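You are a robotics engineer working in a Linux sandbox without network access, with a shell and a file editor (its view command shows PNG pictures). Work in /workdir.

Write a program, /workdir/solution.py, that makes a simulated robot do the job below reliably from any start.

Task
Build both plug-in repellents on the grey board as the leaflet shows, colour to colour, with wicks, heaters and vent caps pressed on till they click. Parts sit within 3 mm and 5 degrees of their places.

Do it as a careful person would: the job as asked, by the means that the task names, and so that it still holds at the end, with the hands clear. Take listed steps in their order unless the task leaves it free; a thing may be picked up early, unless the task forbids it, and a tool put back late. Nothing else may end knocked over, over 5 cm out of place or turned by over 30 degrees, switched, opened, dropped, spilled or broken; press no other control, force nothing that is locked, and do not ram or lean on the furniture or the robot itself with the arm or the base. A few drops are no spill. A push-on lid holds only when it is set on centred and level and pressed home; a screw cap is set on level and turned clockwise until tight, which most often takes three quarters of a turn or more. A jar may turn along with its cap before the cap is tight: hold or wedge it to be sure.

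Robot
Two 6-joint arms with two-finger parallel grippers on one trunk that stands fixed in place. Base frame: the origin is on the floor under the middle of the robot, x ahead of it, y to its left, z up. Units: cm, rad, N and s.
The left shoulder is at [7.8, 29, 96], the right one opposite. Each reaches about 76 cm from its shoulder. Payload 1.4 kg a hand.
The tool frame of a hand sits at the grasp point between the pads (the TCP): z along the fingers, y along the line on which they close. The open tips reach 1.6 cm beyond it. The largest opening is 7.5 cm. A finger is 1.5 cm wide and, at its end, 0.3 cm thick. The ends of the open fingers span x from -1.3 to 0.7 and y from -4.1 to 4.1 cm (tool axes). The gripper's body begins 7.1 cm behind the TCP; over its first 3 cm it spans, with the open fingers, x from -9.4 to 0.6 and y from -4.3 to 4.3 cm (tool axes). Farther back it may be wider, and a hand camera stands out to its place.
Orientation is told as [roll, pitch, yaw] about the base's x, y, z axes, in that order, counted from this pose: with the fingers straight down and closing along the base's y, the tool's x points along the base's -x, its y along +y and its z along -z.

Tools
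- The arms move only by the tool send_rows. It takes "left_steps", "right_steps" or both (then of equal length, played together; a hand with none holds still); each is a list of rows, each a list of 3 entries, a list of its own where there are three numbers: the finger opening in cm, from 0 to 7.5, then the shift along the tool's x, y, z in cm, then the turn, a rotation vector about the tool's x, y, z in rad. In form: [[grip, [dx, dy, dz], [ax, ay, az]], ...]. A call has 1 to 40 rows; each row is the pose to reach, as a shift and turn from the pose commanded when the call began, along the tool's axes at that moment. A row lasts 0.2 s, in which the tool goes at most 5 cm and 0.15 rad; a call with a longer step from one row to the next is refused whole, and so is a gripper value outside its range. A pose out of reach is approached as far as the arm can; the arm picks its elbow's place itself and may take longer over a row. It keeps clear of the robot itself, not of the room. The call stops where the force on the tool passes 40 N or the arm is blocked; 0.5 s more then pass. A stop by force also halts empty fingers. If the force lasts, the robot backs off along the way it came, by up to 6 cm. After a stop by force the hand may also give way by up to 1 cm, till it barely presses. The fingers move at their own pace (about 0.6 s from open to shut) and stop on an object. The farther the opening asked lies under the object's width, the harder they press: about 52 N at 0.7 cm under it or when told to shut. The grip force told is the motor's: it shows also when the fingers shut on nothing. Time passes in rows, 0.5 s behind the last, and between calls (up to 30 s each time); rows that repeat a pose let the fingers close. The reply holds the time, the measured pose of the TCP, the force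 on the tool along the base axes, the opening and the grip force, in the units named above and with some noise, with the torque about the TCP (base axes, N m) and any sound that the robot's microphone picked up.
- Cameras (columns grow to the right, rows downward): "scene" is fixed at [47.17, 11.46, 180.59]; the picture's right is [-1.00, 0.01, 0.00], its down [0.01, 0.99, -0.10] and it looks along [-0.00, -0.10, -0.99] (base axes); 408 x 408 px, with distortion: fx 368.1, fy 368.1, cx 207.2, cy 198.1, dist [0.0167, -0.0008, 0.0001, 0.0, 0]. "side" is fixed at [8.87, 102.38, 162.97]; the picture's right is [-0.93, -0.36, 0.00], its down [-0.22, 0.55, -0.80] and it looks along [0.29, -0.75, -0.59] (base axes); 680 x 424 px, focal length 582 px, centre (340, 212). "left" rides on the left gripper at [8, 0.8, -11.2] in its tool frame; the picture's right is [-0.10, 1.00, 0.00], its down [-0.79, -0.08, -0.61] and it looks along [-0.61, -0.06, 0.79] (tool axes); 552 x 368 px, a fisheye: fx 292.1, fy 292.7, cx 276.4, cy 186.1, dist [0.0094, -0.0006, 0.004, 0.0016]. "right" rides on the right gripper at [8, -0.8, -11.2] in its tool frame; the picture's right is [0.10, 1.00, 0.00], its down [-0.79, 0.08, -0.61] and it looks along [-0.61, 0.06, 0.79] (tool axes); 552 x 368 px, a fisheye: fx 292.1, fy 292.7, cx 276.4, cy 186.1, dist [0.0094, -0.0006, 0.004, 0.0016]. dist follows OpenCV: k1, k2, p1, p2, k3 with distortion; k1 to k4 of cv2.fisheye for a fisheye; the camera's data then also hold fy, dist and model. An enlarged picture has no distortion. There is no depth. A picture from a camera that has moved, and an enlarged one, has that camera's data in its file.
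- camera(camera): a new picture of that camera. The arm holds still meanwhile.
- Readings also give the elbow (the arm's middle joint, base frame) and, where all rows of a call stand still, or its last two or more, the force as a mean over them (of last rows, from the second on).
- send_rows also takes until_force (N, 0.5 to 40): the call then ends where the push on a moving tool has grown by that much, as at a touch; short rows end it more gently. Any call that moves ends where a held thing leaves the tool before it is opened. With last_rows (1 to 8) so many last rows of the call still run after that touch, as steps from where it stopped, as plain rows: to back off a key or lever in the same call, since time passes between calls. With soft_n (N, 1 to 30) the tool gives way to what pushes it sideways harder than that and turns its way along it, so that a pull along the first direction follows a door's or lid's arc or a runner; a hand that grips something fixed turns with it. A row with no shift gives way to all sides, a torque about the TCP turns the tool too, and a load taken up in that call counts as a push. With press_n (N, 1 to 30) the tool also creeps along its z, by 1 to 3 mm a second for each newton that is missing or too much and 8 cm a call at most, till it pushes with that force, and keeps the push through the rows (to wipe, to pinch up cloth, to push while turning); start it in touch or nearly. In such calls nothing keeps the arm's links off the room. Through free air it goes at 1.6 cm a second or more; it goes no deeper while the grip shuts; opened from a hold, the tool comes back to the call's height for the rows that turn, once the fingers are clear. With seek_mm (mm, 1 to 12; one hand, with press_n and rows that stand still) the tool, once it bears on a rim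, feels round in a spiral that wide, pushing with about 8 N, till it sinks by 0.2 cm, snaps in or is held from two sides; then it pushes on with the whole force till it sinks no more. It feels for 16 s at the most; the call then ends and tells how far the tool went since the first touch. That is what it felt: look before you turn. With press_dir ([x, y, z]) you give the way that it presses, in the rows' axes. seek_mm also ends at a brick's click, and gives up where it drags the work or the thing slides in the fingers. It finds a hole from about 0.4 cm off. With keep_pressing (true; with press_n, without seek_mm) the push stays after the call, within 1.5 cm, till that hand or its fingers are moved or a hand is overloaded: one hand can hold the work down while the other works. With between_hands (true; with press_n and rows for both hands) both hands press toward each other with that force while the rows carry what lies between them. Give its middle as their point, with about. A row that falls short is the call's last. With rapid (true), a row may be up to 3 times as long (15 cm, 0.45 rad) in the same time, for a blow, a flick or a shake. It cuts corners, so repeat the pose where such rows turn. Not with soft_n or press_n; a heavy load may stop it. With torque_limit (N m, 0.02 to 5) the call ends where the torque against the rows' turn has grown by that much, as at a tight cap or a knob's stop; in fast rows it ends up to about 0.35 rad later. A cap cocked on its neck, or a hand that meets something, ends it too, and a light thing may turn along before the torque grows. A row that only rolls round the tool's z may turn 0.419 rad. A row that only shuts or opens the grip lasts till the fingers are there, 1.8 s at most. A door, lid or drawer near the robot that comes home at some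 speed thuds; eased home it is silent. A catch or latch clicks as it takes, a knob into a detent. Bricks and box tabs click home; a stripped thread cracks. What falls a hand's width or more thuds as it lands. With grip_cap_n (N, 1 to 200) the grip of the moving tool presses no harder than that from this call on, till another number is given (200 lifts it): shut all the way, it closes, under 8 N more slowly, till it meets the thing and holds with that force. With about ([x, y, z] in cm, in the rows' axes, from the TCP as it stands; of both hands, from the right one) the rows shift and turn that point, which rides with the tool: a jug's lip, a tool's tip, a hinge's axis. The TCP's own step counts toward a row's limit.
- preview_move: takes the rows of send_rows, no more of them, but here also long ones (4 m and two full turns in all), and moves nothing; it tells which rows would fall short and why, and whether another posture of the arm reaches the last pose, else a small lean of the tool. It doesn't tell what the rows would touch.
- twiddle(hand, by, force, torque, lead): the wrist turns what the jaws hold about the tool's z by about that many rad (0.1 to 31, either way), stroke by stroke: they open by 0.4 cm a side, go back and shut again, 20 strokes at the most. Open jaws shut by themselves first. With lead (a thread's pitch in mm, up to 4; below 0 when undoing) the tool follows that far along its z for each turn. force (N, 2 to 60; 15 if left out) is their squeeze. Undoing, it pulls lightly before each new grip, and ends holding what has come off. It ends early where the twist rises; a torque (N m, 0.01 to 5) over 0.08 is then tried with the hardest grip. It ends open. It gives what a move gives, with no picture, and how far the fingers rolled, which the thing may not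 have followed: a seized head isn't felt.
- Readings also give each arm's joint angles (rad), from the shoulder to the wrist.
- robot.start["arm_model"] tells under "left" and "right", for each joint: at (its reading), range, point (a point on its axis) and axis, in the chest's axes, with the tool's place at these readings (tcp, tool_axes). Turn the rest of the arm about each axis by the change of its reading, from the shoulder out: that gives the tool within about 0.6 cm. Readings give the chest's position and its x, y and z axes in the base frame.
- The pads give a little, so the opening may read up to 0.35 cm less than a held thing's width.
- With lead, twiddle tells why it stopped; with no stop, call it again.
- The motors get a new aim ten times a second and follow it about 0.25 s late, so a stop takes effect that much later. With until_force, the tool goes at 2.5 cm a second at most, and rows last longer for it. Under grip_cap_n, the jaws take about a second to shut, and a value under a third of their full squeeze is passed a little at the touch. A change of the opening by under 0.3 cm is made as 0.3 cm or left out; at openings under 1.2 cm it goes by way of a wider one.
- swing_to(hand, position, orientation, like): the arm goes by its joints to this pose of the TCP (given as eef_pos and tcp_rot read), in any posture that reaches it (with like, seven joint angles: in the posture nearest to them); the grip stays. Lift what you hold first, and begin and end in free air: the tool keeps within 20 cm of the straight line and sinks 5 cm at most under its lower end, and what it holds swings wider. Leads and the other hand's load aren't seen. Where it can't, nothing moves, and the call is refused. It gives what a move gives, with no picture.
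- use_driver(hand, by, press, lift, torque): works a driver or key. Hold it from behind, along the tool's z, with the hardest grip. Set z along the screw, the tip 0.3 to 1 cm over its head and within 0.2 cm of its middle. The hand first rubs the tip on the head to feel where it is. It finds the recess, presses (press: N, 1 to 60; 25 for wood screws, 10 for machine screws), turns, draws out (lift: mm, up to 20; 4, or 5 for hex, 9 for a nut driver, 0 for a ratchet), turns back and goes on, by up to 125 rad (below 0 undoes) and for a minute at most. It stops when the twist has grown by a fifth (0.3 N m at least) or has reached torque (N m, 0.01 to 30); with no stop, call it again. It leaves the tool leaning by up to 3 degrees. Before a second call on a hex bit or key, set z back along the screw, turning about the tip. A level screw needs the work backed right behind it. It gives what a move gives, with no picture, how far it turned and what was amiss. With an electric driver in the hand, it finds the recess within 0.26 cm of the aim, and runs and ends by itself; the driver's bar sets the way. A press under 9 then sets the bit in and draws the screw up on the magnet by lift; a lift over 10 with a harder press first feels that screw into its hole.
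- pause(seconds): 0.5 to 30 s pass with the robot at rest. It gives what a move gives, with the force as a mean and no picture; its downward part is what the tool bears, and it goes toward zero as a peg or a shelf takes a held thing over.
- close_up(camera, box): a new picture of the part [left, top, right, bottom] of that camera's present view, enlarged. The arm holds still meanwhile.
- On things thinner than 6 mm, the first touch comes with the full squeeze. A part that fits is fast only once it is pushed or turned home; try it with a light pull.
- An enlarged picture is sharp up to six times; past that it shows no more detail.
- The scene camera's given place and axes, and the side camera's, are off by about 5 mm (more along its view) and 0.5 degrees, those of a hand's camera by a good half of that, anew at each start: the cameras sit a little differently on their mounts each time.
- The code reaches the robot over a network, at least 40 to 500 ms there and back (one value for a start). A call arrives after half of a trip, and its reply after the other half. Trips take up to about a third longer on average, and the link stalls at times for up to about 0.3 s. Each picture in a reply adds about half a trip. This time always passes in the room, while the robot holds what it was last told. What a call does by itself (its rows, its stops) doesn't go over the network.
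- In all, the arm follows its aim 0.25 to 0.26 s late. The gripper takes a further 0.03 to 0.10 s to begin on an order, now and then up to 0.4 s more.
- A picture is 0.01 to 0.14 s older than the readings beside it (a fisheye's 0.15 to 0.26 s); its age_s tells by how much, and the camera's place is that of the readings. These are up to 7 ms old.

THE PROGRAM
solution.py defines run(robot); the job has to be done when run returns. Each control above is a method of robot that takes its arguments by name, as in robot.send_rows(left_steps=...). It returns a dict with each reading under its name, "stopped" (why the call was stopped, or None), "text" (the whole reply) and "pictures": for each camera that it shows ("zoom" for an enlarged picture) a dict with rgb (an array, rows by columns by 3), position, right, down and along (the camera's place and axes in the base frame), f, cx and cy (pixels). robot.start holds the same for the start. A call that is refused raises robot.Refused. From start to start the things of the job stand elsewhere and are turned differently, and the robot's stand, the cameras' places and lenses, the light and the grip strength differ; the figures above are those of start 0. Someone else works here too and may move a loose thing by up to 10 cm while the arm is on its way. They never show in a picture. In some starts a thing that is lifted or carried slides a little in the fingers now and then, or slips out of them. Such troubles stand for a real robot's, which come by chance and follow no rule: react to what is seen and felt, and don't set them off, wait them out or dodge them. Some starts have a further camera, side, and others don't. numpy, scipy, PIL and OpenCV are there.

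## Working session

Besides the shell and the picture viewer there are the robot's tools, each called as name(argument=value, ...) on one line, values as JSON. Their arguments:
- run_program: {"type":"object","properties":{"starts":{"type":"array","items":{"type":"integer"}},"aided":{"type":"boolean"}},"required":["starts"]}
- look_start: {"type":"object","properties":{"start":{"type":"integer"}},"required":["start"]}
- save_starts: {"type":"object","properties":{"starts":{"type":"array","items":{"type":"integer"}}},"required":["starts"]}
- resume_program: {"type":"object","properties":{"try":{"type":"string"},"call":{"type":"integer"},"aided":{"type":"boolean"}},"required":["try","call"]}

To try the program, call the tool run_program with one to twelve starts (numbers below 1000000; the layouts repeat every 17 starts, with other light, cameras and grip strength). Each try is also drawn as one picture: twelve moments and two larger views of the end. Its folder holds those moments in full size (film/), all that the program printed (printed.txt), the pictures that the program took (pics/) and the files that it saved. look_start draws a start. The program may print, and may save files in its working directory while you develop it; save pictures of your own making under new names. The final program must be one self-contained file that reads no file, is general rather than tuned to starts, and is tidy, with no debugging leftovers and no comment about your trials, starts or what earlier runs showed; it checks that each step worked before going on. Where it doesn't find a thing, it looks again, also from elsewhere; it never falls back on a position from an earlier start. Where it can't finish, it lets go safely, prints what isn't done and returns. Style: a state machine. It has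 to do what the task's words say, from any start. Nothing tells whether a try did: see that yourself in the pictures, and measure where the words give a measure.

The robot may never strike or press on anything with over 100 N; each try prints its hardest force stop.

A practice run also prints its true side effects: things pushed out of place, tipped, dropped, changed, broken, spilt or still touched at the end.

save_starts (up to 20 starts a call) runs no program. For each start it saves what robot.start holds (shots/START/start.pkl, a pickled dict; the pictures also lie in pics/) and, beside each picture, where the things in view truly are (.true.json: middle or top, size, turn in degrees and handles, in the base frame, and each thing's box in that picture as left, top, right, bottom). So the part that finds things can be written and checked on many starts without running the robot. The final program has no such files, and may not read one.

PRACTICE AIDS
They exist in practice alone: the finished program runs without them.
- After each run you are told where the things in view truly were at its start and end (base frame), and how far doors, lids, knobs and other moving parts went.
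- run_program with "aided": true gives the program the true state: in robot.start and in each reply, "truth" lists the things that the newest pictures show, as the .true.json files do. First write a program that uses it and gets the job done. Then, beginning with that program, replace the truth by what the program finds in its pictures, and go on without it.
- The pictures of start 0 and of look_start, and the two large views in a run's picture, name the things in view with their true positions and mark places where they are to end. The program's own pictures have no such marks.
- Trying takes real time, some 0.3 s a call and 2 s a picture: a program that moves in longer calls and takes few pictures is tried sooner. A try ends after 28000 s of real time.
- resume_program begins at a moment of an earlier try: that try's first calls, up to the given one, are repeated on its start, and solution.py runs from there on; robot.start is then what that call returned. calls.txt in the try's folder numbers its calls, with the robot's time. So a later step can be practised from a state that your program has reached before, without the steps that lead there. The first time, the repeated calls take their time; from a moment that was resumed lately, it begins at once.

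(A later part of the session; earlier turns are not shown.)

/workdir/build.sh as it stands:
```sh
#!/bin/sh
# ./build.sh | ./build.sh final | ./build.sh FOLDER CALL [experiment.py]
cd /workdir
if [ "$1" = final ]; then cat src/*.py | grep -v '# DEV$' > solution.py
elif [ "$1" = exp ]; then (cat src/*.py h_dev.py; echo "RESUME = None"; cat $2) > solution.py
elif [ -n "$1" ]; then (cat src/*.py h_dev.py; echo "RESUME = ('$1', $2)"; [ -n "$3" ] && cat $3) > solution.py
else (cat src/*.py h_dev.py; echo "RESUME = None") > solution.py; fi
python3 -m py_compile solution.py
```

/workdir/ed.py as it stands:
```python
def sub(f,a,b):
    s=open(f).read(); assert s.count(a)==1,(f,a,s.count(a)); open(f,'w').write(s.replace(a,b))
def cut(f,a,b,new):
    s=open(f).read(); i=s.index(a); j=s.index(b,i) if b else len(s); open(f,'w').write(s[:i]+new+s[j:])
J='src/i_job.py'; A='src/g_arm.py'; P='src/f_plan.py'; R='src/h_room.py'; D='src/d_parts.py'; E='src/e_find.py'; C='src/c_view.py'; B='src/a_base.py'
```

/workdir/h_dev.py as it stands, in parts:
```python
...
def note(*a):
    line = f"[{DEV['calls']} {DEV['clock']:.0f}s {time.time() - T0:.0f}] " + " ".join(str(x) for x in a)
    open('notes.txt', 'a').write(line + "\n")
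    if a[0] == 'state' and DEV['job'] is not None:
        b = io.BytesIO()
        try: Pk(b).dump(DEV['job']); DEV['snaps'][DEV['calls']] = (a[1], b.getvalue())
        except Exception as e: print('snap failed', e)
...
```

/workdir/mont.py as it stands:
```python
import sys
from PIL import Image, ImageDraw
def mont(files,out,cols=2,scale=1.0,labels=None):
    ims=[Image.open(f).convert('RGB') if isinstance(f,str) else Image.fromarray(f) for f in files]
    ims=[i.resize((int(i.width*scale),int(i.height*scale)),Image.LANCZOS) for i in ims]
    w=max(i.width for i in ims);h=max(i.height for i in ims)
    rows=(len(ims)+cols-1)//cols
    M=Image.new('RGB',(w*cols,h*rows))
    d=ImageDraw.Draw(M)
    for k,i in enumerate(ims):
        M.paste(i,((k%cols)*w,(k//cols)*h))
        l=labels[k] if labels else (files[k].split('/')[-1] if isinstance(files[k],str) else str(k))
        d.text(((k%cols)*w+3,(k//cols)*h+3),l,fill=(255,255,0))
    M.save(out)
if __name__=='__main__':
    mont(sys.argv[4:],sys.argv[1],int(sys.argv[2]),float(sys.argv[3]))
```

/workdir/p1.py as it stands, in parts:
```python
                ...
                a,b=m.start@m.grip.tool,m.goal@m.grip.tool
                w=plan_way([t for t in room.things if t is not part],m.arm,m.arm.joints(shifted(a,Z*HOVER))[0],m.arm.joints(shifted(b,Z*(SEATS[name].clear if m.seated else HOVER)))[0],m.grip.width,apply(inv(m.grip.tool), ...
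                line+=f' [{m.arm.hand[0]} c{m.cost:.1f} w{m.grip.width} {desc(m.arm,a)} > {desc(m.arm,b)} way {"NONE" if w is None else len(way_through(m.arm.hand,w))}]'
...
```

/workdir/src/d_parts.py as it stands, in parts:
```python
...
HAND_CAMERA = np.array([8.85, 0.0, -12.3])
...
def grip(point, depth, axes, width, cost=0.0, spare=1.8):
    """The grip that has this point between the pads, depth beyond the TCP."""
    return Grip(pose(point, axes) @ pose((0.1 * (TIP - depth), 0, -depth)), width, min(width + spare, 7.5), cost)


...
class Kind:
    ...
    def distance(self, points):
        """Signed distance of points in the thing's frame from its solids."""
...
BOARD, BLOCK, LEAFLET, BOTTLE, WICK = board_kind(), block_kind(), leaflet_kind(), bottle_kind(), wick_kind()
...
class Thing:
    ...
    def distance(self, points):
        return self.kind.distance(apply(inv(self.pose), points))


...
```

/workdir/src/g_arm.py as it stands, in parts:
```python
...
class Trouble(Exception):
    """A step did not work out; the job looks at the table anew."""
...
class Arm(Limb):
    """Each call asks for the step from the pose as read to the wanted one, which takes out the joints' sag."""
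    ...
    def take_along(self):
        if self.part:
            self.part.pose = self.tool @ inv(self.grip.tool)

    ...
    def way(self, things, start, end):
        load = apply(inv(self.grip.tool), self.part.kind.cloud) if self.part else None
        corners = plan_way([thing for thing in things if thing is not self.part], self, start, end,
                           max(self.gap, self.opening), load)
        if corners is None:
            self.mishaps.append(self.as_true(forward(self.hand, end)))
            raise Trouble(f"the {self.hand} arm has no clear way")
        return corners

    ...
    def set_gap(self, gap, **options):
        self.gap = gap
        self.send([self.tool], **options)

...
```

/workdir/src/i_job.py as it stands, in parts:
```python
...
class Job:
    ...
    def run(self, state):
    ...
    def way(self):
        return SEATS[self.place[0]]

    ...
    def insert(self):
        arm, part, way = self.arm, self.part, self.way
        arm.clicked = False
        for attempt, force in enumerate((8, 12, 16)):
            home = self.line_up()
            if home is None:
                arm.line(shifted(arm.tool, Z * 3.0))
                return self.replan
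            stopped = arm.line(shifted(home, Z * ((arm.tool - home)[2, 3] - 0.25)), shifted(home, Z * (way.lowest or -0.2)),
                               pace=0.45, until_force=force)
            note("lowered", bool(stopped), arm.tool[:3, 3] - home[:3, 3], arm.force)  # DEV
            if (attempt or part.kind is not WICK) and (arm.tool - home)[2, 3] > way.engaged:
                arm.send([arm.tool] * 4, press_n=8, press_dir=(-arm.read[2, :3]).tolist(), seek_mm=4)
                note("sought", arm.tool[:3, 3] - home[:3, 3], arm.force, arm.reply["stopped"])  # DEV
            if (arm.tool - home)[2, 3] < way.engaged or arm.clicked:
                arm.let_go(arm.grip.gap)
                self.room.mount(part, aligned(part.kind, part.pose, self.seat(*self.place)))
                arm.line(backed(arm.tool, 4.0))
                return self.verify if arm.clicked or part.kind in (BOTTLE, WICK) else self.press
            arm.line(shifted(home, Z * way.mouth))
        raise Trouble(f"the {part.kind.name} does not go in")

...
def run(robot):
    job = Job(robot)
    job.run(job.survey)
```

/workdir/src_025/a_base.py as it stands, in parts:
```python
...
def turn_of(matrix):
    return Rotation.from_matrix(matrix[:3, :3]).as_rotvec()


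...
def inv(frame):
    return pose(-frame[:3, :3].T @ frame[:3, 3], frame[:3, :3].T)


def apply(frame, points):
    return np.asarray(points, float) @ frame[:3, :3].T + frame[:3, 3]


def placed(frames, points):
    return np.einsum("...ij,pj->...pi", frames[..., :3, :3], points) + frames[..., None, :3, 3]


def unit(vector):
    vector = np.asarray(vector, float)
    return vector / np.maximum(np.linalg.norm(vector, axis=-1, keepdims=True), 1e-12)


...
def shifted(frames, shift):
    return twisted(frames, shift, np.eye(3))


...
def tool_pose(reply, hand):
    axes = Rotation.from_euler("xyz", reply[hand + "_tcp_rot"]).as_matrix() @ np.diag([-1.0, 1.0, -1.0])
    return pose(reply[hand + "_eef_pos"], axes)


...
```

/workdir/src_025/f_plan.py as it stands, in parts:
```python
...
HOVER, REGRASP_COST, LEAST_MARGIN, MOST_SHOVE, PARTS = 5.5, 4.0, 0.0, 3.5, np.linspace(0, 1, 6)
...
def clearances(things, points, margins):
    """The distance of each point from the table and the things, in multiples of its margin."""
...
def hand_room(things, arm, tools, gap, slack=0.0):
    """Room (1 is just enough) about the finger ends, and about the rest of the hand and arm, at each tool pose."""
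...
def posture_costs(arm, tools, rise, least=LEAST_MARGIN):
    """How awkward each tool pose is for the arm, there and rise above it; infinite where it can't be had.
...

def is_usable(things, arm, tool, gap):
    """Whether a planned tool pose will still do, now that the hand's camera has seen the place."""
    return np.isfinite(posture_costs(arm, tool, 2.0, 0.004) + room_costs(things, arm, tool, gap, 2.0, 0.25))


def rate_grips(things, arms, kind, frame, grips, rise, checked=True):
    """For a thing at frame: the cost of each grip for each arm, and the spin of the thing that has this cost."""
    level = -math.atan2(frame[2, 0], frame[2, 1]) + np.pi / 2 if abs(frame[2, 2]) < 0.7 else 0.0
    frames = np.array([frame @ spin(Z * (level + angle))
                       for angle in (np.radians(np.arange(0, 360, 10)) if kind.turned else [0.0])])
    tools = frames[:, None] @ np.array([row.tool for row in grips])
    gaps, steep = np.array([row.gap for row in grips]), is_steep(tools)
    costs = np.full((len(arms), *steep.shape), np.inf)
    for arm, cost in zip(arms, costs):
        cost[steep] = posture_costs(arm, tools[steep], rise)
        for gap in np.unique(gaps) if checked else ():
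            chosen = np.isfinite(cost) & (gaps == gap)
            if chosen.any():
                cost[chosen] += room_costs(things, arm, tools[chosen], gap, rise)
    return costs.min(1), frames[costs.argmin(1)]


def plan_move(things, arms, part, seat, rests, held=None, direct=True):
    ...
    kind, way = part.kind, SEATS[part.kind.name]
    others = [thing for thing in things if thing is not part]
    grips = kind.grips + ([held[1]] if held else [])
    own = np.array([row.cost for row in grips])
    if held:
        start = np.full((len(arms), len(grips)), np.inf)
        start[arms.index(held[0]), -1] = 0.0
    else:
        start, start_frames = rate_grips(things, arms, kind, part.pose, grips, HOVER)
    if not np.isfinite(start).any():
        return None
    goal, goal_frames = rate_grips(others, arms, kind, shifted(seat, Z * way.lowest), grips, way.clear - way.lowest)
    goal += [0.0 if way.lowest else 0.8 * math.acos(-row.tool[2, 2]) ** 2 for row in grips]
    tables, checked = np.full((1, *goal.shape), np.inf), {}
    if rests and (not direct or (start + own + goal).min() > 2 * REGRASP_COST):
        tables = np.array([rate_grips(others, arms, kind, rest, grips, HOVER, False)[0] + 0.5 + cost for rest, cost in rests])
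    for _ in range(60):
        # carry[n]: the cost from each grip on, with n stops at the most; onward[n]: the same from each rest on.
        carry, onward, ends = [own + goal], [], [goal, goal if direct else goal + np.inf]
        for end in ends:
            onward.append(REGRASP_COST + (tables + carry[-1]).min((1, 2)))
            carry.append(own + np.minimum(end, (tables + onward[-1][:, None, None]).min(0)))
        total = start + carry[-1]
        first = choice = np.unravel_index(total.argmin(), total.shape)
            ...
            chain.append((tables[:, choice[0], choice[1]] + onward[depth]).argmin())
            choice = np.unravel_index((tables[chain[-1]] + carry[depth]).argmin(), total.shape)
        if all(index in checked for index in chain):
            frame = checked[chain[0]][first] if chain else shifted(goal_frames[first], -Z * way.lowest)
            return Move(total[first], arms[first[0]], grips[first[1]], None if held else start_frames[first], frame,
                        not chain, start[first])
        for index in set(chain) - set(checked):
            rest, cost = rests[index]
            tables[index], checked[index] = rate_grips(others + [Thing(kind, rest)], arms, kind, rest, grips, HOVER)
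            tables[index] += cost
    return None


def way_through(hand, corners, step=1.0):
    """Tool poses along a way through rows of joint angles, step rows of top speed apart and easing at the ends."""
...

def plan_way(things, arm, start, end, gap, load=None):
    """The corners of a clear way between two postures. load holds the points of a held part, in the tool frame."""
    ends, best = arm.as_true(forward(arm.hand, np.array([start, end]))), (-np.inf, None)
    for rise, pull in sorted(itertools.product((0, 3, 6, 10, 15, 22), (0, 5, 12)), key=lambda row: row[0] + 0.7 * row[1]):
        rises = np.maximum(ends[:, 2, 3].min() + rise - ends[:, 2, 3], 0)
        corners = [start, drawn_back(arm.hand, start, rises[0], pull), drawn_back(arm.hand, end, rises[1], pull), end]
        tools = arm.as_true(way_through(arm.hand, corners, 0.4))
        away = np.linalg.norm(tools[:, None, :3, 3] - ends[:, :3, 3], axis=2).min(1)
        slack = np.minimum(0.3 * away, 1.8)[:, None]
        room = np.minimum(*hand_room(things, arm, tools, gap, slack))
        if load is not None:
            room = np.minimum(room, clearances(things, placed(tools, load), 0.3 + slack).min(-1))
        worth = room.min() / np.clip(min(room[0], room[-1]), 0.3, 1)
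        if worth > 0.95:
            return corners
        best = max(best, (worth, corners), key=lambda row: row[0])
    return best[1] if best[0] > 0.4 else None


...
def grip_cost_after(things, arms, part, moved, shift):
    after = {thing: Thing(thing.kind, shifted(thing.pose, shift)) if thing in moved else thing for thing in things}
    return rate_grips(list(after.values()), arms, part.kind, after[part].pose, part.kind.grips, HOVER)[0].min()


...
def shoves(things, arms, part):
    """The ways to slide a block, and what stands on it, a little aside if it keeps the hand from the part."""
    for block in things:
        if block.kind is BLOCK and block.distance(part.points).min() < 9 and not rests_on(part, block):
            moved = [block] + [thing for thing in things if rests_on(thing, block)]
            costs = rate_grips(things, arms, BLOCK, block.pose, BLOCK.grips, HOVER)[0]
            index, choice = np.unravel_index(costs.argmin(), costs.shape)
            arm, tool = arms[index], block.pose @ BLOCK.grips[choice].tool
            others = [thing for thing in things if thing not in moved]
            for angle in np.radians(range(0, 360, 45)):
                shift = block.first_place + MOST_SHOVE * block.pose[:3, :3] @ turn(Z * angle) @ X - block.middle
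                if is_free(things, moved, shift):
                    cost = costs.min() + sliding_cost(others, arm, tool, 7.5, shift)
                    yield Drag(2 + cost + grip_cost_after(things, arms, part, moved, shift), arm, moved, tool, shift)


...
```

```bash
cd /workdir && cat nt.sh; ./nt.sh 025_start96 130 | sed -n 1,135p
```

```text
#!/bin/sh
# condensed notes of a run
grep -v -E "  arm |confirm|check |measure False 0\.[789]|state (carry|fetch|choose|glance|insert|verify|press)|mount 0\.[6-9]" runs/$1/notes.txt | sed -E 's/ +/ /g; s/\[ /[/g; s/ \]/]/g' | cut -c1-${2:-130}
[0 0s 0] state survey
[14 9s 95] choose ('bottle', 'blue') [71.38 29.87 76.7] [3.4, 3.4, 3.6, 3.3] ('left', 1.55, True)
[17 29s 122] sight bottle [0.83] [-0.12 -0.43 0.44] [2.35 -1.9 -0.02]
[19 31s 127] sight bottle [0.78] [0.05 0.01 0.09] [-0.06 -0.11 0.01]
[21 34s 134] down None [-0.1 0.08 -0.05] [-1. 0.1 0.8]
[22 35s 140] gripped 1.37 30.8 [0.12 0.15 -0.01]
[25 40s 163] sight board [0.85] [-0.26 0.37 -0.37] [0.11 1.44 -0.68]
[25 40s 163] held [-0.21 -0.04 0.35] [0.46 -0.3 -0.9]
[25 40s 163] align [-0.29 -0.19 6.7] 0.35
[27 42s 177] sight board [0.78] [0.02 0.05 -0.01] [0.12 -0.08 0.06]
[27 42s 177] held [0. -0. 0.02] [-0.02 0.32 0.06]
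[27 42s 177] align [-0.36 0.04 2.3] 0.36
[29 44s 187] sight board [0.77] [-0.05 0.02 -0.] [0.04 0.01 0.01]
[29 44s 187] held [0.05 0. -0.05] [0.01 0.81 -0.02]
[29 44s 187] align [-0.07 0.09 1.86] 0.13
[30 46s 200] lowered False [0.07 0.14 -0.02] [-2.5 1.1 4.2]
[33 48s 212] sight board [0.79] [0.11 -0.01 0.11] [-0.08 0.02 0.03]
[33 48s 212] seated [0.04 0.02 0.07] [0.52 -0.64 -0.] 0.1
[34 48s 215] choose ('bottle', 'orange') [47.41 -22.87 76.7] [3.4] ('right', 1.55, True)
[38 61s 252] sight bottle [0.83] [-0.29 0.26 1.22] [3.72 -4.31 0.01]
[40 62s 257] sight bottle [0.71] [0.09 -0.05 0.05] [0.64 -0.22 -0.]
[42 65s 264] down None [-0.13 0.05 -0.03] [0. -0.2 0.9]
[43 66s 270] gripped 1.4 30.1 [0.05 0.2 -0.02]
[46 71s 303] sight board [0.77] [0.81 0.45 0.22] [-0.45 1.37 -2.33]
[46 71s 304] held [-0.1 -0. 0.25] [-0.02 0.68 0.05]
[46 71s 304] align [-0.08 0.37 6.58] 0.51
[48 74s 320] sight board [0.77] [-0. -0. 0.07] [0.15 -0.2 -0.08]
[48 74s 320] held [0.08 0. -0.06] [0.07 1.63 -0.19]
[48 74s 320] align [-0.11 0.31 1.83] 0.33
[50 76s 332] sight board [0.73] [0.05 -0.01 0.08] [0.07 -0.05 -0.02]
[50 76s 333] held [0.05 -0.01 -0.02] [0.06 1.13 -0.14]
[50 76s 333] align [-0.06 0.23 1.57] 0.23
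[51 79s 349] lowered True [0.5 0.84 1.14] [-0.7 0.2 -0.2]
[52 97s 462] sought [0.72 1.08 0.69] [-0.62 -0.71 7.67] None
[54 98s 473] sight board [0.72] [-0.36 -0.18 -0.29] [-0.85 0.86 -0.1]
[54 98s 473] held [-0.08 0. 0.1] [0.07 -1.13 -0.17]
[54 98s 473] align [-0.34 -0.24 1.28] 0.42
[56 100s 487] sight board [0.74] [0.09 0.35 0.25] [0.74 -0.67 0.32]
[56 100s 488] measure False 0.65
[56 100s 488] measure False 0.58
[56 100s 488] held [-0.67 -0.01 0.46] [0.06 -16.66 -0.11]
[56 100s 488] align [0.16 0.06 0.93] 1.22
[56 100s 488] state replan
[56 100s 490] TROUBLE the right arm has no clear way
[56 100s 490] state recover
[58 108s 529] state set_down
[59 108s 531] measure True 0.79
[59 108s 531] held [0.13 0.01 -0.13] [-0.35 1.15 0.48]
[61 113s 550] set down [0.29 0.31 -0.06] [-0.67 -0.46 3.09]
[63 115s 555] state survey
[66 121s 575] choose ('bottle', 'orange') [39.86 7.59 76.7] [0.6] ('left', 3.5, True)
[68 129s 594] sight bottle [0.86] [-0.43 0.23 0.17] [-0.59 -0.86 -0.01]
[70 132s 600] down None [0.07 0.11 -0.03] [-0.2 0.3 0.3]
[71 133s 605] gripped 3.38 29.6 [-0.11 0.13 0.09]
[74 138s 628] sight board [0.91] [0.59 0.09 -0.04] [1.15 0.59 0.24]
[74 138s 628] held [-0.1 0.01 0.14] [0.01 0.31 -0.03]
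[74 138s 628] align [0.04 0.49 6.89] 0.5
[76 140s 640] sight board [0.93] [-0.11 -0.03 -0.07] [-0.16 -0.09 -0.34]
[76 140s 641] held [-0.01 0. 0.01] [0.01 -0.17 -0.01]
[76 140s 641] align [0.22 0. 1.99] 0.22
[77 142s 650] lowered True [0.07 0.04 0.99] [-1.3 0.4 -1.]
[78 160s 739] sought [0.09 0.22 0.8] [-2.64 -0.07 8.14] None
[80 160s 745] sight board [0.91] [0.05 0. 0.07] [-0.01 -0.22 0.11]
[80 160s 745] held [-0. -0. -0.01] [0.05 -0.79 -0.04]
[80 160s 745] align [0.17 -0.21 1.25] 0.27
[82 162s 755] sight board [0.92] [-0.06 -0.07 -0.02] [-0.02 0.22 -0.16]
[82 162s 755] held [0.01 0.01 -0.] [-0.05 0.14 0.03]
[82 162s 755] align [0.09 -0.31 2.12] 0.32
[84 163s 762] sight board [0.92] [0.03 -0.1 0.] [-0.09 -0.07 -0.04]
[84 163s 763] held [-0.01 -0. 0.] [0.02 -0.18 -0.01]
[84 163s 763] align [0.16 -0.12 1.77] 0.2
[85 166s 771] lowered False [-0.01 0.07 0.02] [-0.8 0.4 2.]
[88 168s 780] sight board [0.91] [-0.01 0.02 0.15] [0.02 -0.02 -0.01]
[88 168s 780] seated [0.09 -0.06 0.13] [0.84 -1.06 0.] 0.11
[89 168s 798] choose ('wick', 'blue') [27.27 3.5 75.15] [None, 10.8, None, 10.5] ('left', 0.7, False)
[91 188s 853] sight wick [0.44, 0.37] [-0.52 0.6 0.01] [-1.59 1.36 -0.77]
[91 188s 853] TROUBLE the wick is not where it was
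[91 188s 853] state recover
[92 191s 860] state survey
[95 198s 906] choose ('wick', 'blue') [27.26 3.5 75.15] [None, 12.0, None, 11.7] ('left', 0.7, False)
[97 227s 976] sight wick [0.5, 0.39] [-0.47 0.5 -0.04] [-1.61 1.38 -0.94]
[99 231s 987] down None [-0.09 -0.06 0.01] [1.1 0.7 0.6]
[101 234s 997] gripped 0.58 30.9 [0.06 0.07 0.39]
[103 239s 1018] state set_down
[104 239s 1020] measure True 0.91
[104 239s 1020] held [-0.15 0.02 -0.56] [-0.06 1.46 0.25]
[106 244s 1038] set down [-0.08 0.02 0.32] [-0.07 0.19 0.38]
[108 246s 1046] state survey
[111 252s 1068] choose ('wick', 'blue') [23.91 -5.1 75.15] [None, 1.7, None, 1.5] ('right', 2.3, True)
[113 262s 1091] sight wick [0.82, 0.73] [-0.48 -0.11 -0.22] [-1.24 -1.37 0.68]
[115 265s 1099] down None [-0.15 0.01 -0.01] [0.1 -0.2 -0.1]
[116 266s 1104] gripped 2.2 25.9 [-0.05 -0.09 0.07]
[118 270s 1120] HEARD thud
[118 270s 1120] TROUBLE the wick slipped in the fingers
[118 270s 1120] state recover
[119 271s 1123] TROUBLE the wick slipped in the fingers
[119 271s 1123] state recover
[120 272s 1126] state survey
[123 278s 1150] choose ('wick', 'blue') [23.64 -4.03 75.15] [None, 1.8, None, 1.6] ('right', 2.3, True)
[125 289s 1176] sight wick [0.9, 0.7] [0.01 0.07 0.09] [1.3 1.62 0.23]
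[127 292s 1184] down None [-0.09 -0.09 0.04] [-1. -0.1 0.1]
[128 294s 1190] gripped 2.2 26.1 [-0.02 -0.17 0.07]
[131 300s 1224] sight board [0.72] [0.76 -0.01 0.31] [0.21 -0.01 -0.06]
[132 300s 1229] measure False 0.62
[132 300s 1230] measure False 0.62
[132 300s 1230] measure False 0.62
[132 300s 1231] measure False 0.33
[132 300s 1232] measure False 0.62
[133 300s 1251] measure True 0.62
[133 300s 1251] held [-0.01 0.02 -0.05] [-0.21 -3.29 0.79]
[133 300s 1251] support 0.76 [0.18 -0.06 0.]
[133 300s 1251] align [0.66 0.69 6.15] 1.02
[135 307s 1263] sight board [0.76] [0.11 -0.14 0.04] [-0.12 0.11 -0.25]
[136 307s 1267] measure False 0.64
[136 307s 1267] measure False 0.63
[136 307s 1268] measure False 0.63
[136 307s 1269] measure False 0.35
[136 307s 1270] measure False 0.6
[137 307s 1288] measure True 0.64
[137 307s 1288] held [0.04 -0.01 0.05] [0.03 0.55 -0.12]
[137 307s 1288] support 0.84 [-0.01 -0.03 -0.]
[137 307s 1288] align [0.26 0.06 5.11] 0.28
[139 313s 1299] sight board [0.74] [-0.04 0.04 -0.01] [0.06 0.07 0.16]
[140 313s 1302] measure False 0.59
[140 313s 1303] measure False 0.58
[140 313s 1304] measure False 0.6
[140 313s 1305] measure False 0.6
[140 313s 1306] measure False 0.53
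[141 313s 1326] measure True 0.64
[141 313s 1326] held [-0. 0. 0.] [0.01 0.03 -0.03]
[141 313s 1326] support 0.85 [0.01 0.01 0.]
[141 313s 1326] align [-0.03 -0.09 5.25] 0.09
[142 321s 1340] TROUBLE the wick slipped in the fingers
[142 321s 1340] state recover
[144 333s 1388] state set_down
```

```bash
cd /workdir && ./nt.sh 025_start96 130 | sed -n 136,200p; grep -E '^\[(14[0-4]) ' runs/025_start96/log.txt | cut -c1-330; python3 mont.py /tmp/m.png 4 0.6 runs/025_start96/fit091_*.jpg runs/025_start96/fit139_*.jpg runs/025_start96/fit141_* | head
```

```text
[145 333s 1390] measure True 0.75
[145 333s 1390] held [1.5 -0.01 0.48] [0.26 1.64 -0.71]
[147 338s 1407] set down [-0.05 0.02 -0.15] [0.14 -0.21 2.56]
[149 340s 1415] state survey
[152 345s 1432] choose ('wick', 'orange') [30.03 -20.92 75.15] [None, 1.4, None, 1.5] ('right', 2.3, True)
[154 353s 1451] sight wick [0.73, 0.61] [-1.27 -0.03 -0.11] [-2.9 -4.39 7.11]
[156 355s 1456] sight wick [0.89] [0.2 -0.04 -0.31] [-2.68 -5.52 0.16]
[158 356s 1460] sight wick [0.85] [-0.08 -0.07 -0.21] [0.27 0.56 0.09]
[160 358s 1466] down None [0.08 -0.08 -0.06] [-0.9 -0.4 1.4]
[161 360s 1471] gripped 2.2 25.7 [-0.08 -0. 0.01]
[164 366s 1504] sight board [0.17] [0.68 0.88 0.15] [2.38 4.95 -1.66]
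[164 366s 1504] TROUBLE the board is not where it was
[164 366s 1504] state recover
[166 376s 1556] state set_down
[167 376s 1558] measure True 0.61
[167 376s 1558] held [-0.88 0.01 -0.4] [-0.14 0.17 0.66]
[169 381s 1578] set down [0.01 0.06 0.06] [-0.39 -0.28 0.61]
[171 384s 1585] state survey
[175 389s 1605] choose ('wick', 'blue') [33.85 -25.8 75.15] [None, 1.8, None, 1.7] ('right', 2.3, True)
[177 396s 1622] sight wick [0.92, 0.67] [-0.28 0.23 0.05] [1.18 8.17 2.39]
[179 398s 1628] sight wick [0.86] [0.11 -0.19 0.19] [0.06 0.65 -0.3]
[181 401s 1634] down None [-0.07 0.04 0.05] [-0.1 0.2 -0.8]
[182 402s 1639] gripped 2.23 31.4 [0. 0.02 0.03]
[185 409s 1672] sight board [0.72] [1.2 -0.38 -0.37] [0.42 0.62 1.73]
[186 409s 1675] measure False 0.62
[186 409s 1676] measure False 0.6
[186 409s 1677] measure False 0.61
[186 409s 1677] measure False 0.29
[186 409s 1678] measure False 0.46
[187 409s 1692] measure True 0.59
[187 409s 1692] held [-0.21 -0.01 -0.06] [0.19 -0.23 -0.84]
[187 409s 1692] support 0.89 [-0.09 -0.03 -0.]
[187 409s 1692] align [0.96 0.67 7.14] 1.35
[189 414s 1703] sight board [0.73] [0.02 -0.12 -0.05] [0.09 -0.11 -0.27]
[190 414s 1707] measure False 0.58
[190 414s 1707] measure False 0.56
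[190 414s 1708] measure False 0.5
[190 414s 1709] measure False 0.42
[190 414s 1709] measure False 0.48
[191 414s 1722] measure True 0.54
[191 414s 1723] measure True 0.55
[191 414s 1724] measure True 0.55
[191 414s 1726] measure True 0.55
[191 414s 1727] measure True 0.41
[191 414s 1727] held [-0.09 0.02 0.05] [-0.01 -0.27 0.02]
[191 414s 1727] support 0.96 [0.01 0.05 0.]
[191 414s 1727] align [-0.13 0.04 5.21] 0.13
[192 426s 1755] lowered False [-0.01 0.09 1.12] [-0.6 -1.1 1.4]
[195 428s 1764] sight board [0.72] [0.09 0.07 0.28] [0.23 -0.27 -0.17]
[195 428s 1764] seated [0.11 0.05 0.05] [0.02 0.77 0.] 0.12
[198 442s 1796] sight board [0.93] [0.19 -0.31 -0.84] [1.82 -0.18 0.14]
[198 442s 1796] seated [0.06 0.11 0.02] [0.38 0.07 -0.] 0.12
[201 447s 1811] touch [-0.09 -0.09 0.07] [-0.1 0.24 5.08]
[202 449s 1819] HEARD snap
[202 449s 1819] push 19 [1.31 -0.51 18.49] [49.44 19.44 82.61] True
[203 450s 1825] eased [-0.09 -0.06 -0.04] [-2. 0.4 3.3]
[205 452s 1832] sight board [0.89] [0.01 0.04 0.09] [0.05 -0.05 0.07]
[205 452s 1832] seated [0.07 0.1 -0.09] [0.29 0.11 -0.] 0.12
[206 452s 1834] choose ('wick', 'orange') [77.87 21.62 75.15] [None] None
[206 452s 1834] state make_room
[206 452s 1834] drag left 19.6 [68.04 20.26 76.35] [-3.49 0.32 -0.]
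[208 455s 1842] sight block [1.0] [0.1 -0.21 -0.2] [-0.42 0.21 0.27]
[210 458s 1848] down None [0.01 0.07 0.06] [0.7 0.5 0.8]
[212 462s 1871] shoved [-3.27 0.43 -0.14] [2.5 -1. -0.3] 5.98 None
[213 463s 1877] shoved [-3.6 0.35 -0.07] [-1.1 -0.1 -1.4] 5.98 None
[142 321.4] r n10 g0.0 [ 3.88 -0.24  1.71] [-0. -0.  0.] {'until_force': 8} -> [48.03 19.61 84.69] q[ 0.87  0.94  0.    1.43 -0.39  1.59  0.08] F[-2.5 -1.7  2.2] gap 0.58 36.5 {'stopped': 'stopped in row 10 (right hand): the held thing left the tool; the commanded pose is now the measured one', 'stopped in row 10 (right hand)': 
[143 323.0] r n3 g0.0 [-3.2   0.23 -1.39] [ 0. -0. -0.] {} -> [48.04 19.52 87.93] q[ 0.87  0.87  0.    1.41 -0.31  1.59  0.08] F[ 0.   0.  -1.1] gap 0.58 26.7 {}
[144 333.0] r n22 g0.0 [ 21.6  -15.93 -35.52] [0.5  1.33 1.26] {} -> [ 31.42 -21.09  81.56] q[0.12 0.67 0.   1.78 1.07 1.33 0.47] F[ 0.  -0.2  1. ] gap 0.58 26.4 {}
```

View /tmp/m.png

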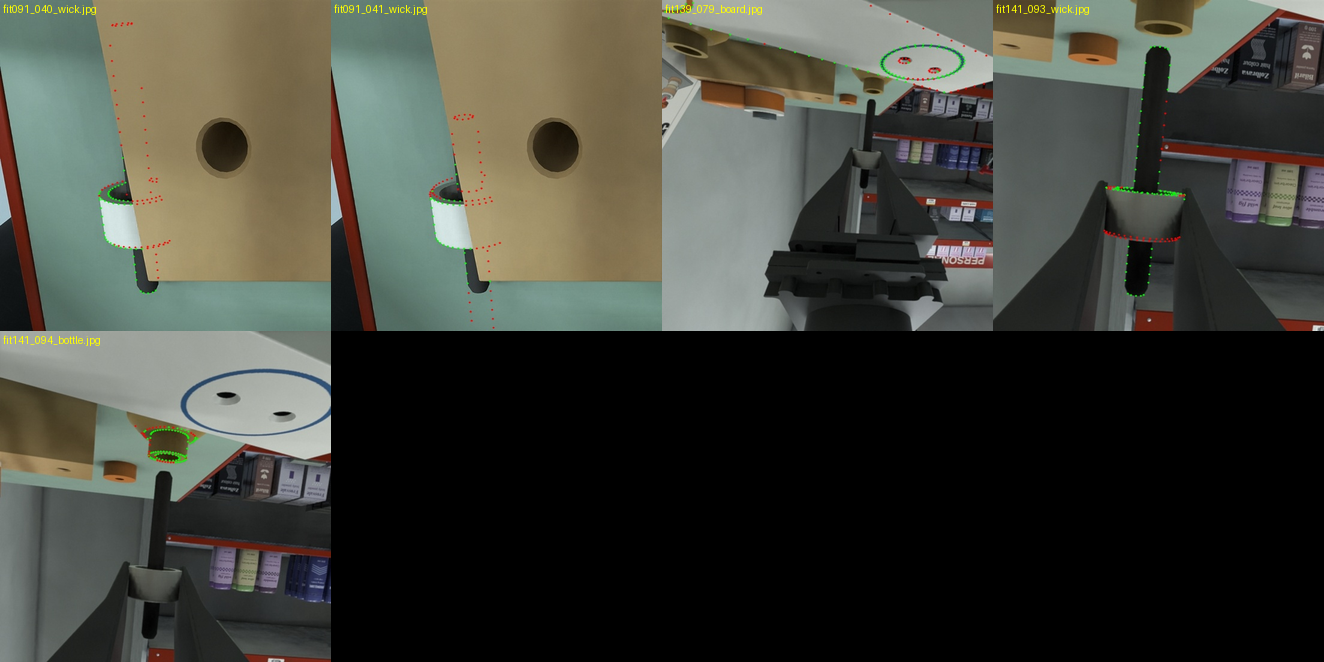

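```bash
cd /workdir && cat > e3.py <<'EOF'
from ed import *
sub(P,'''def is_usable(''','''def view_costs(things, tools, point):
    """How poorly the hand's camera sees a point from each tool pose: from too low, or past something."""
    rays = unit(placed(tools, HAND_CAMERA[None]) - point)
    others = [thing for thing in things if thing.distance(point[None])[0] > 0]
    hidden = clearances(others, point + rays * np.c_[[2, 3.5, 5, 7, 9]], 0.3).min(-1) < 1
    return 4 * np.maximum(1 - rays[..., 0, 2] / 0.5, 0) ** 2 + 2.0 * hidden


def is_usable(''')
sub(P,'''def rate_grips(things, arms, kind, frame, grips, rise, checked=True):
    """For a thing at frame: the cost of each grip for each arm, and the spin of the thing that has this cost."""
''','''def rate_grips(things, arms, kind, frame, grips, rise=HOVER, eye=HOVER, checked=True):
    """For a thing at frame: the cost of each grip for each arm, and the spin of the thing that has this cost.

    The hand comes from rise above the grip, and takes its last look from eye above it."""
''')
sub(P,'''        cost[steep] = posture_costs(arm, tools[steep], rise)
''','''        cost[steep] = posture_costs(arm, tools[steep], rise)
        chosen = np.isfinite(cost)
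        cost[chosen] += view_costs(things * checked, shifted(tools[chosen], Z * eye), apply(frame, kind.middle))
''')
sub(P,'part.pose, grips, HOVER)','part.pose, grips)')
sub(P,'grips, way.clear - way.lowest)','grips, way.clear - way.lowest, 1.0)')
sub(P,'rest, grips, HOVER, False)[0]','rest, grips, checked=False)[0]')
sub(P,'kind, rest, grips, HOVER)','kind, rest, grips)')
sub(P,'part.kind.grips, HOVER)[0]','part.kind.grips)[0]')
sub(P,'BLOCK.grips, HOVER)[0]','BLOCK.grips)[0]')
sub(P,'''def plan_way(things, arm, start, end, gap, load=None):
    """The corners of a clear way between two postures. load holds the points of a held part, in the tool frame."""
''','''def plan_way(things, arm, start, end, gaps, load=None):
    """The corners of a clear way between two postures.

    gaps is the fingers' opening at first and from then on; load holds the points of a held part, in the tool frame."""
''')
sub(P,'''        room = np.minimum(*hand_room(things, arm, tools, gap, slack))
''','''        room = np.minimum(*hand_room(things, arm, tools, gaps[1], slack))
        room[:8] = np.min([room[:8], *hand_room(things, arm, tools[:8], gaps[0], slack[:8])], axis=0)
''')
sub(A,'''                           max(self.gap, self.opening), load)''','''                           (self.opening, self.opening if self.part else self.gap), load)''')
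sub(J,'''(attempt or part.kind is not WICK) and''','''(attempt or part.kind not in (BOTTLE, WICK)) and''')
sub('p1.py','m.grip.width,apply(inv','(m.grip.width,)*2,apply(inv')
EOF
python3 e3.py && ./build.sh && (ONLY=3.5 timeout 560 python3 p1.py 0 3 5 8 9 > /tmp/a.txt 2>&1 & ONLY=3.5 timeout 560 python3 p1.py 10 11 13 1 2 4 6 7 12 14 15 16 > /tmp/b.txt 2>&1; wait; cat /tmp/a.txt /tmp/b.txt | cut -c1-300)
```

```text
layout 0
  wick o: [l c4.6 w2.3 r34 h-128 t-34 b-0 m0.15 > r57 h15 t56 b-0 m1.12 way 26] press l r58 h20 t30 b0 m0.26
  wick b: [l c4.8 w2.3 r30 h-4 t49 b0 m0.18 > r51 h-124 t-41 b0 m0.08 way 22] press l r51 h41 t15 b-0 m0.28
  heater b: [r c5.3 w3.6 r49 h-24 t19 b-0 m0.70 > r39 h84 t19 b-0 m0.56 way 18] [l c0.7 w3.6 r54 h-18 t26 b0 m0.54 > r47 h39 t26 b0 m0.97 way 13] press l r48 h14 t12 b0 m0.49
  heater o: [l c6.0 w3.6 r52 h12 t41 b-0 m1.22 > r60 h-34 t41 b0 m0.35 way 16] [r c1.0 w3.6 r37 h75 t26 b-0 m0.67 > r55 h-18 t26 b0 m0.42 way 13] press r r55 h-3 t24 b0 m0.28
layout 3
  wick b: [l c6.9 w2.3 r41 h-32 t26 b-0 m1.08 > r53 h-26 t38 b-0 m1.03 way 8] [r c2.0 w2.3 r35 h-106 t-30 b-0 m0.56 > r62 h-11 t49 b0 m0.67 way 22] press l r53 h-17 t18 b0 m0.27
  heater o: [l c5.9 w3.6 r52 h7 t26 b-0 m0.70 > r41 h-87 t26 b0 m0.46 way 16] [l c1.2 w3.6 r41 h94 t26 b0 m0.32 > r54 h34 t26 b0 m0.45 way 14] press l r54 h-4 t21 b0 m0.26
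  heater b: [r c7.1 w5.0 r50 h-31 t15 b-0 m0.40 > r45 h107 t15 b0 m0.17 way 21] [l c0.7 w3.6 r56 h7 t26 b0 m0.36 > r48 h23 t26 b0 m1.03 way 9] press l r49 h5 t12 b0 m0.37
layout 5
  wick o: [l c4.3 w0.7 r58 h-81 t40 b13 m0.25 > r42 h-101 t-49 b0 m0.55 way 21] press l r42 h-3 t12 b0 m0.81
layout 8
  wick o: [l c11.5 w2.3 r61 h35 t41 b-0 m0.24 > r61 h7 t41 b-0 m0.54 way 17] [r c4.2 w0.7 r25 h-63 t-34 b-0 m0.66 > r58 h-25 t56 b0 m0.94 way 22] press l r53 h-2 t18 b0 m0.25
  heater o: [l c9.0 w5.0 r67 h-18 t52 b0 m0.23 > r55 h-14 t52 b0 m1.15 way 15] [r c0.9 w3.6 r43 h75 t26 b0 m0.69 > r54 h6 t26 b0 m0.55 way 10] press r r54 h4 t21 b-0 m0.24
  cap o: NONE r71 drag c4.1 cap r70 h-68 t39 b43 m0.21 q[0.19 1.34 0.81 0.04 0.17 0.82] [-7.9 -1.5  0. ] 5s [l c1.7 w4.2 r62 h-5 t41 b-0 m0.39 > r52 h10 t41 b0 m1.22 way 12] press l r53 h-2 t21 b0 m0.29
layout 9
  bottle b: [r c6.3 w1.55 r65 h31 t52 b0 m0.28 > r47 h-10 t52 b-0 m0.85 way 17]
  wick o: [r c6.1 w2.3 r42 h-6 t-4 b-0 m0.54 > r29 h-53 t8 b-0 m0.83 way 8] [r c1.7 w2.3 r30 h-52 t-30 b-0 m0.52 > r52 h-2 t49 b-0 m1.15 way 23] press r r53 h27 t18 b0 m0.27
  wick b: [l c7.7 w2.3 r54 h68 t34 b-0 m0.22 > r37 h-15 t45 b-0 m0.52 way 22] [r c1.7 w2.3 r43 h69 t37 b0 m0.75 > r47 h109 t-41 b0 m0.45 way 16] press r r48 h-1 t12 b0 m0.51
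layout 10
  wick b: [l c8.5 w2.3 r58 h2 t26 b-0 m0.22 > r46 h-93 t38 b0 m0.25 way 17] [l c2.5 w2.3 r46 h89 t22 b0 m0.46 > r54 h-112 t-56 b0 m0.33 way 31] press l r54 h3 t21 b-0 m0.27
  heater b: [r c4.6 w5.0 r40 h-92 t45 b-0 m0.15 > r63 h12 t45 b0 m0.37 way 20] press l r54 h-2 t21 b-0 m0.26
  heater o: [l c7.3 w5.0 r64 h-20 t45 b0 m0.23 > r39 h-35 t45 b-0 m0.77 way 15] [l c0.6 w3.6 r42 h-53 t-4 b0 m0.50 > r43 h93 t-4 b-0 m0.57 way 27] press l r43 h-1 t12 b0 m0.72
  cap b: [r c5.4 w4.2 r25 h80 t49 b0 m0.18 > r63 h-4 t49 b-0 m0.52 way 18] press l r54 h-7 t24 b0 m0.30
  cap o: NONE r70 drag c5.8 cap r69 h39 t40 b-45 m0.07 q[ 0.13  1.46  0.58  0.15  0.36 -0.45] [-10.4   3.6   0. ] 5s [l c1.6 w4.2 r60 h-33 t34 b-0 m0.21 > r43 h-2 t34 b-0 m1.07 way 10] press l r44 h4 t12 b0 m0.64
layout 11
  bottle o: [l c3.7 w1.55 r64 h4 t45 b-0 m0.32 > r51 h-41 t45 b0 m0.83 way 13]
  bottle b: [l c4.7 w1.55 r66 h6 t52 b-0 m0.38 > r43 h-19 t53 b0 m0.74 way 15]
  wick b: NONE r34 drag c2.3 block r37 h12 t7 b0 m0.96 q[-0.83  0.63  1.81  0.57 -0.03 -0.2 ] [ 0.5 -3.5  0. ] 20s [l c8.1 w1.3 r34 h5 t5 b0 m0.99 > r38 h-71 t15 b-12 m0.63 way 11] [l c1.1 w2.3 r37 h17 t30 b0 m0.80 > r44 h100 t-49 b0 m0.55 way 22] press l r45 h4 t12 b0 m0.74
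  wick o: NONE r72 drag c20.1 block r57 h-45 t37 b0 m0.38 q[0.01 1.1  1.01 0.58 0.49 0.76] [-2.7 -2.2  0. ] 1s [l c33.4 w0.7 r69 h-62 t49 b27 m0.08 > r51 h8 t51 b12 m0.99 way 21] [r c5.6 w0.7 r36 h-53 t-33 b12 m0.49 > r61 h-23 t56 b0 m0.84 way 24] press l r52 h-37 t18 b0 m0.27
  heater b: [r c4.8 w3.6 r41 h-69 t4 b0 m0.67 > r41 h52 t4 b-0 m0.67 way 21] [l c0.4 w3.6 r37 h-29 t4 b-0 m0.77 > r41 h45 t4 b0 m0.62 way 16] press l r41 h-22 t12 b-0 m0.75
  heater o: [l c7.4 w5.0 r61 h-26 t45 b0 m0.52 > r39 h-55 t45 b0 m0.68 way 13] [r c1.2 w3.6 r34 h16 t34 b0 m0.65 > r57 h-13 t34 b-0 m0.48 way 9] press l r50 h-13 t12 b-0 m0.28
  cap o: [l c3.8 w4.2 r66 h2 t49 b0 m0.25 > r52 h10 t49 b-0 m1.20 way 14] press l r52 h3 t18 b0 m0.23
layout 13
  wick o: [r c6.0 w2.3 r30 h-13 t4 b0 m0.95 > r24 h-73 t-8 b0 m0.68 way 13] [l c1.3 w2.3 r58 h7 t45 b0 m0.89 > r54 h114 t-34 b0 m0.27 way 26] press l r54 h1 t21 b-0 m0.27
  heater o: [l c3.5 w5.0 r63 h-23 t45 b0 m0.35 > r54 h-2 t45 b0 m1.30 way 7] press l r58 h3 t30 b-0 m0.25
  cap o: NONE r75 drag c6.3 cap r73 h-87 t35 b56 m0.07 q[ 0.06  1.52  0.56 -0.02  0.3   1.03] [-13.4   4.2   0. ] 5s [l c1.4 w4.2 r61 h1 t34 b0 m0.22 > r54 h4 t34 b-0 m0.79 way 10] press l r54 h-9 t24 b0 m0.29
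layout 1
  wick b: [r c6.2 w2.3 r49 h33 t11 b-0 m0.43 > r37 h67 t23 b-0 m0.86 way 11] [l c1.5 w2.3 r49 h-28 t37 b0 m1.05 > r49 h-108 t-41 b0 m0.47 way 18] press l r50 h4 t12 b0 m0.33
layout 2
  wick b: [r c5.7 w2.3 r40 h-12 t-4 b-0 m0.61 > r27 h59 t8 b-0 m0.75 way 19] [l c1.2 w2.3 r46 h-17 t37 b0 m1.09 > r47 h-109 t-41 b0 m0.45 way 19] press l r48 h-0 t12 b-0 m0.53
layout 4
  wick o: [l c3.8 w2.3 r36 h95 t26 b0 m0.29 > r50 h-110 t-64 b0 m0.27 way 35] press l r51 h-3 t12 b0 m0.24
layout 6
  wick b: [r c6.9 w2.3 r59 h3 t34 b-0 m0.41 > r45 h34 t45 b-0 m0.90 way 16] [l c1.6 w2.3 r41 h-60 t45 b0 m0.65 > r51 h-114 t-34 b0 m0.30 way 17] press l r51 h32 t15 b0 m0.28
layout 7
  wick o: [l c4.6 w2.3 r45 h-88 t26 b0 m0.43 > r54 h-109 t-64 b0 m0.27 way 18] press l r54 h-13 t21 b0 m0.27
  wick b: [r c6.3 w2.3 r40 h-40 t-4 b-0 m0.68 > r36 h-74 t8 b-0 m0.83 way 8] [r c1.8 w2.3 r37 h-73 t-30 b-0 m0.55 > r56 h-3 t49 b0 m1.30 way 21] press r r56 h4 t24 b0 m0.21
layout 12
  wick b: [l c6.3 w2.3 r41 h62 t-4 b-0 m0.70 > r34 h-76 t8 b0 m0.80 way 19] [l c1.7 w2.3 r34 h-75 t-30 b-0 m0.65 > r55 h-4 t49 b0 m1.32 way 17] press l r56 h1 t24 b0 m0.24
layout 14
  wick o: [l c7.5 w2.3 r56 h-30 t26 b-0 m0.28 > r40 h74 t38 b-0 m0.63 way 20] [l c1.8 w2.3 r40 h73 t-30 b-0 m0.43 > r49 h-0 t49 b-0 m1.00 way 23] press l r50 h-0 t12 b0 m0.32
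layout 15
  wick o: [l c6.4 w2.3 r43 h-37 t11 b-0 m0.93 > r28 h-65 t23 b0 m0.68 way 14] [r c1.4 w2.3 r49 h18 t37 b0 m1.16 > r55 h118 t-41 b0 m0.19 way 18] press l r43 h-2 t12 b0 m0.78
layout 16
  wick b: [r c6.5 w2.3 r50 h52 t11 b-0 m0.39 > r46 h23 t23 b-0 m1.20 way 7] [l c1.9 w2.3 r49 h-79 t30 b0 m0.59 > r49 h-114 t-49 b0 m0.32 way 14] press l r50 h-2 t12 b0 m0.31
  heater b: [l c4.2 w5.0 r62 h-16 t45 b-0 m0.43 > r50 h81 t45 b0 m0.35 way 20] press l r49 h3 t12 b0 m0.36
```

```bash
cd /workdir && cat > x7.py <<'EOF'
def experiment(job, state):
    rng = np.random.default_rng(int(abs(job.arms[0].lens['rgb'].sum())) % 100000)
    todo = {k: int(rng.integers(2)) for k in ('bottle', 'wick', 'heater', 'cap')}
    plain = Arm.follow
    def follow(self, corners):
        name = self.part and self.part.kind.name
        if name in todo and job.move.seated:
            todo[name] -= 1
            if todo[name] < 0:
                del todo[name]
                reads = way_through(self.hand, corners)
                k = min(int(len(reads) * rng.uniform(0.35, 1.0)), len(reads) - 1, 34)
                reads = np.r_[reads, [reads[-1]] * 4][:k + 4]
                rows = [[0.0 if i < k else min(self.opening + 1.5, 7.5), s[:3, 3].tolist(), turn_of(s).tolist()] for i, s in enumerate(inv(self.read) @ reads)]
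                self.reply = self.robot.send_rows(**{self.hand + "_steps": rows})
                self.read = tool_pose(self.reply, self.hand); self.take_along()
                note('DROPPED', name, k, len(reads), self.part.middle)
                self.set_gap(0.0)
                raise Trouble('not dropped?')
        plain(self, corners)
    Arm.follow = follow
    job.run(job.survey)
EOF
./build.sh exp x7.py
```

```text
(no output)
```

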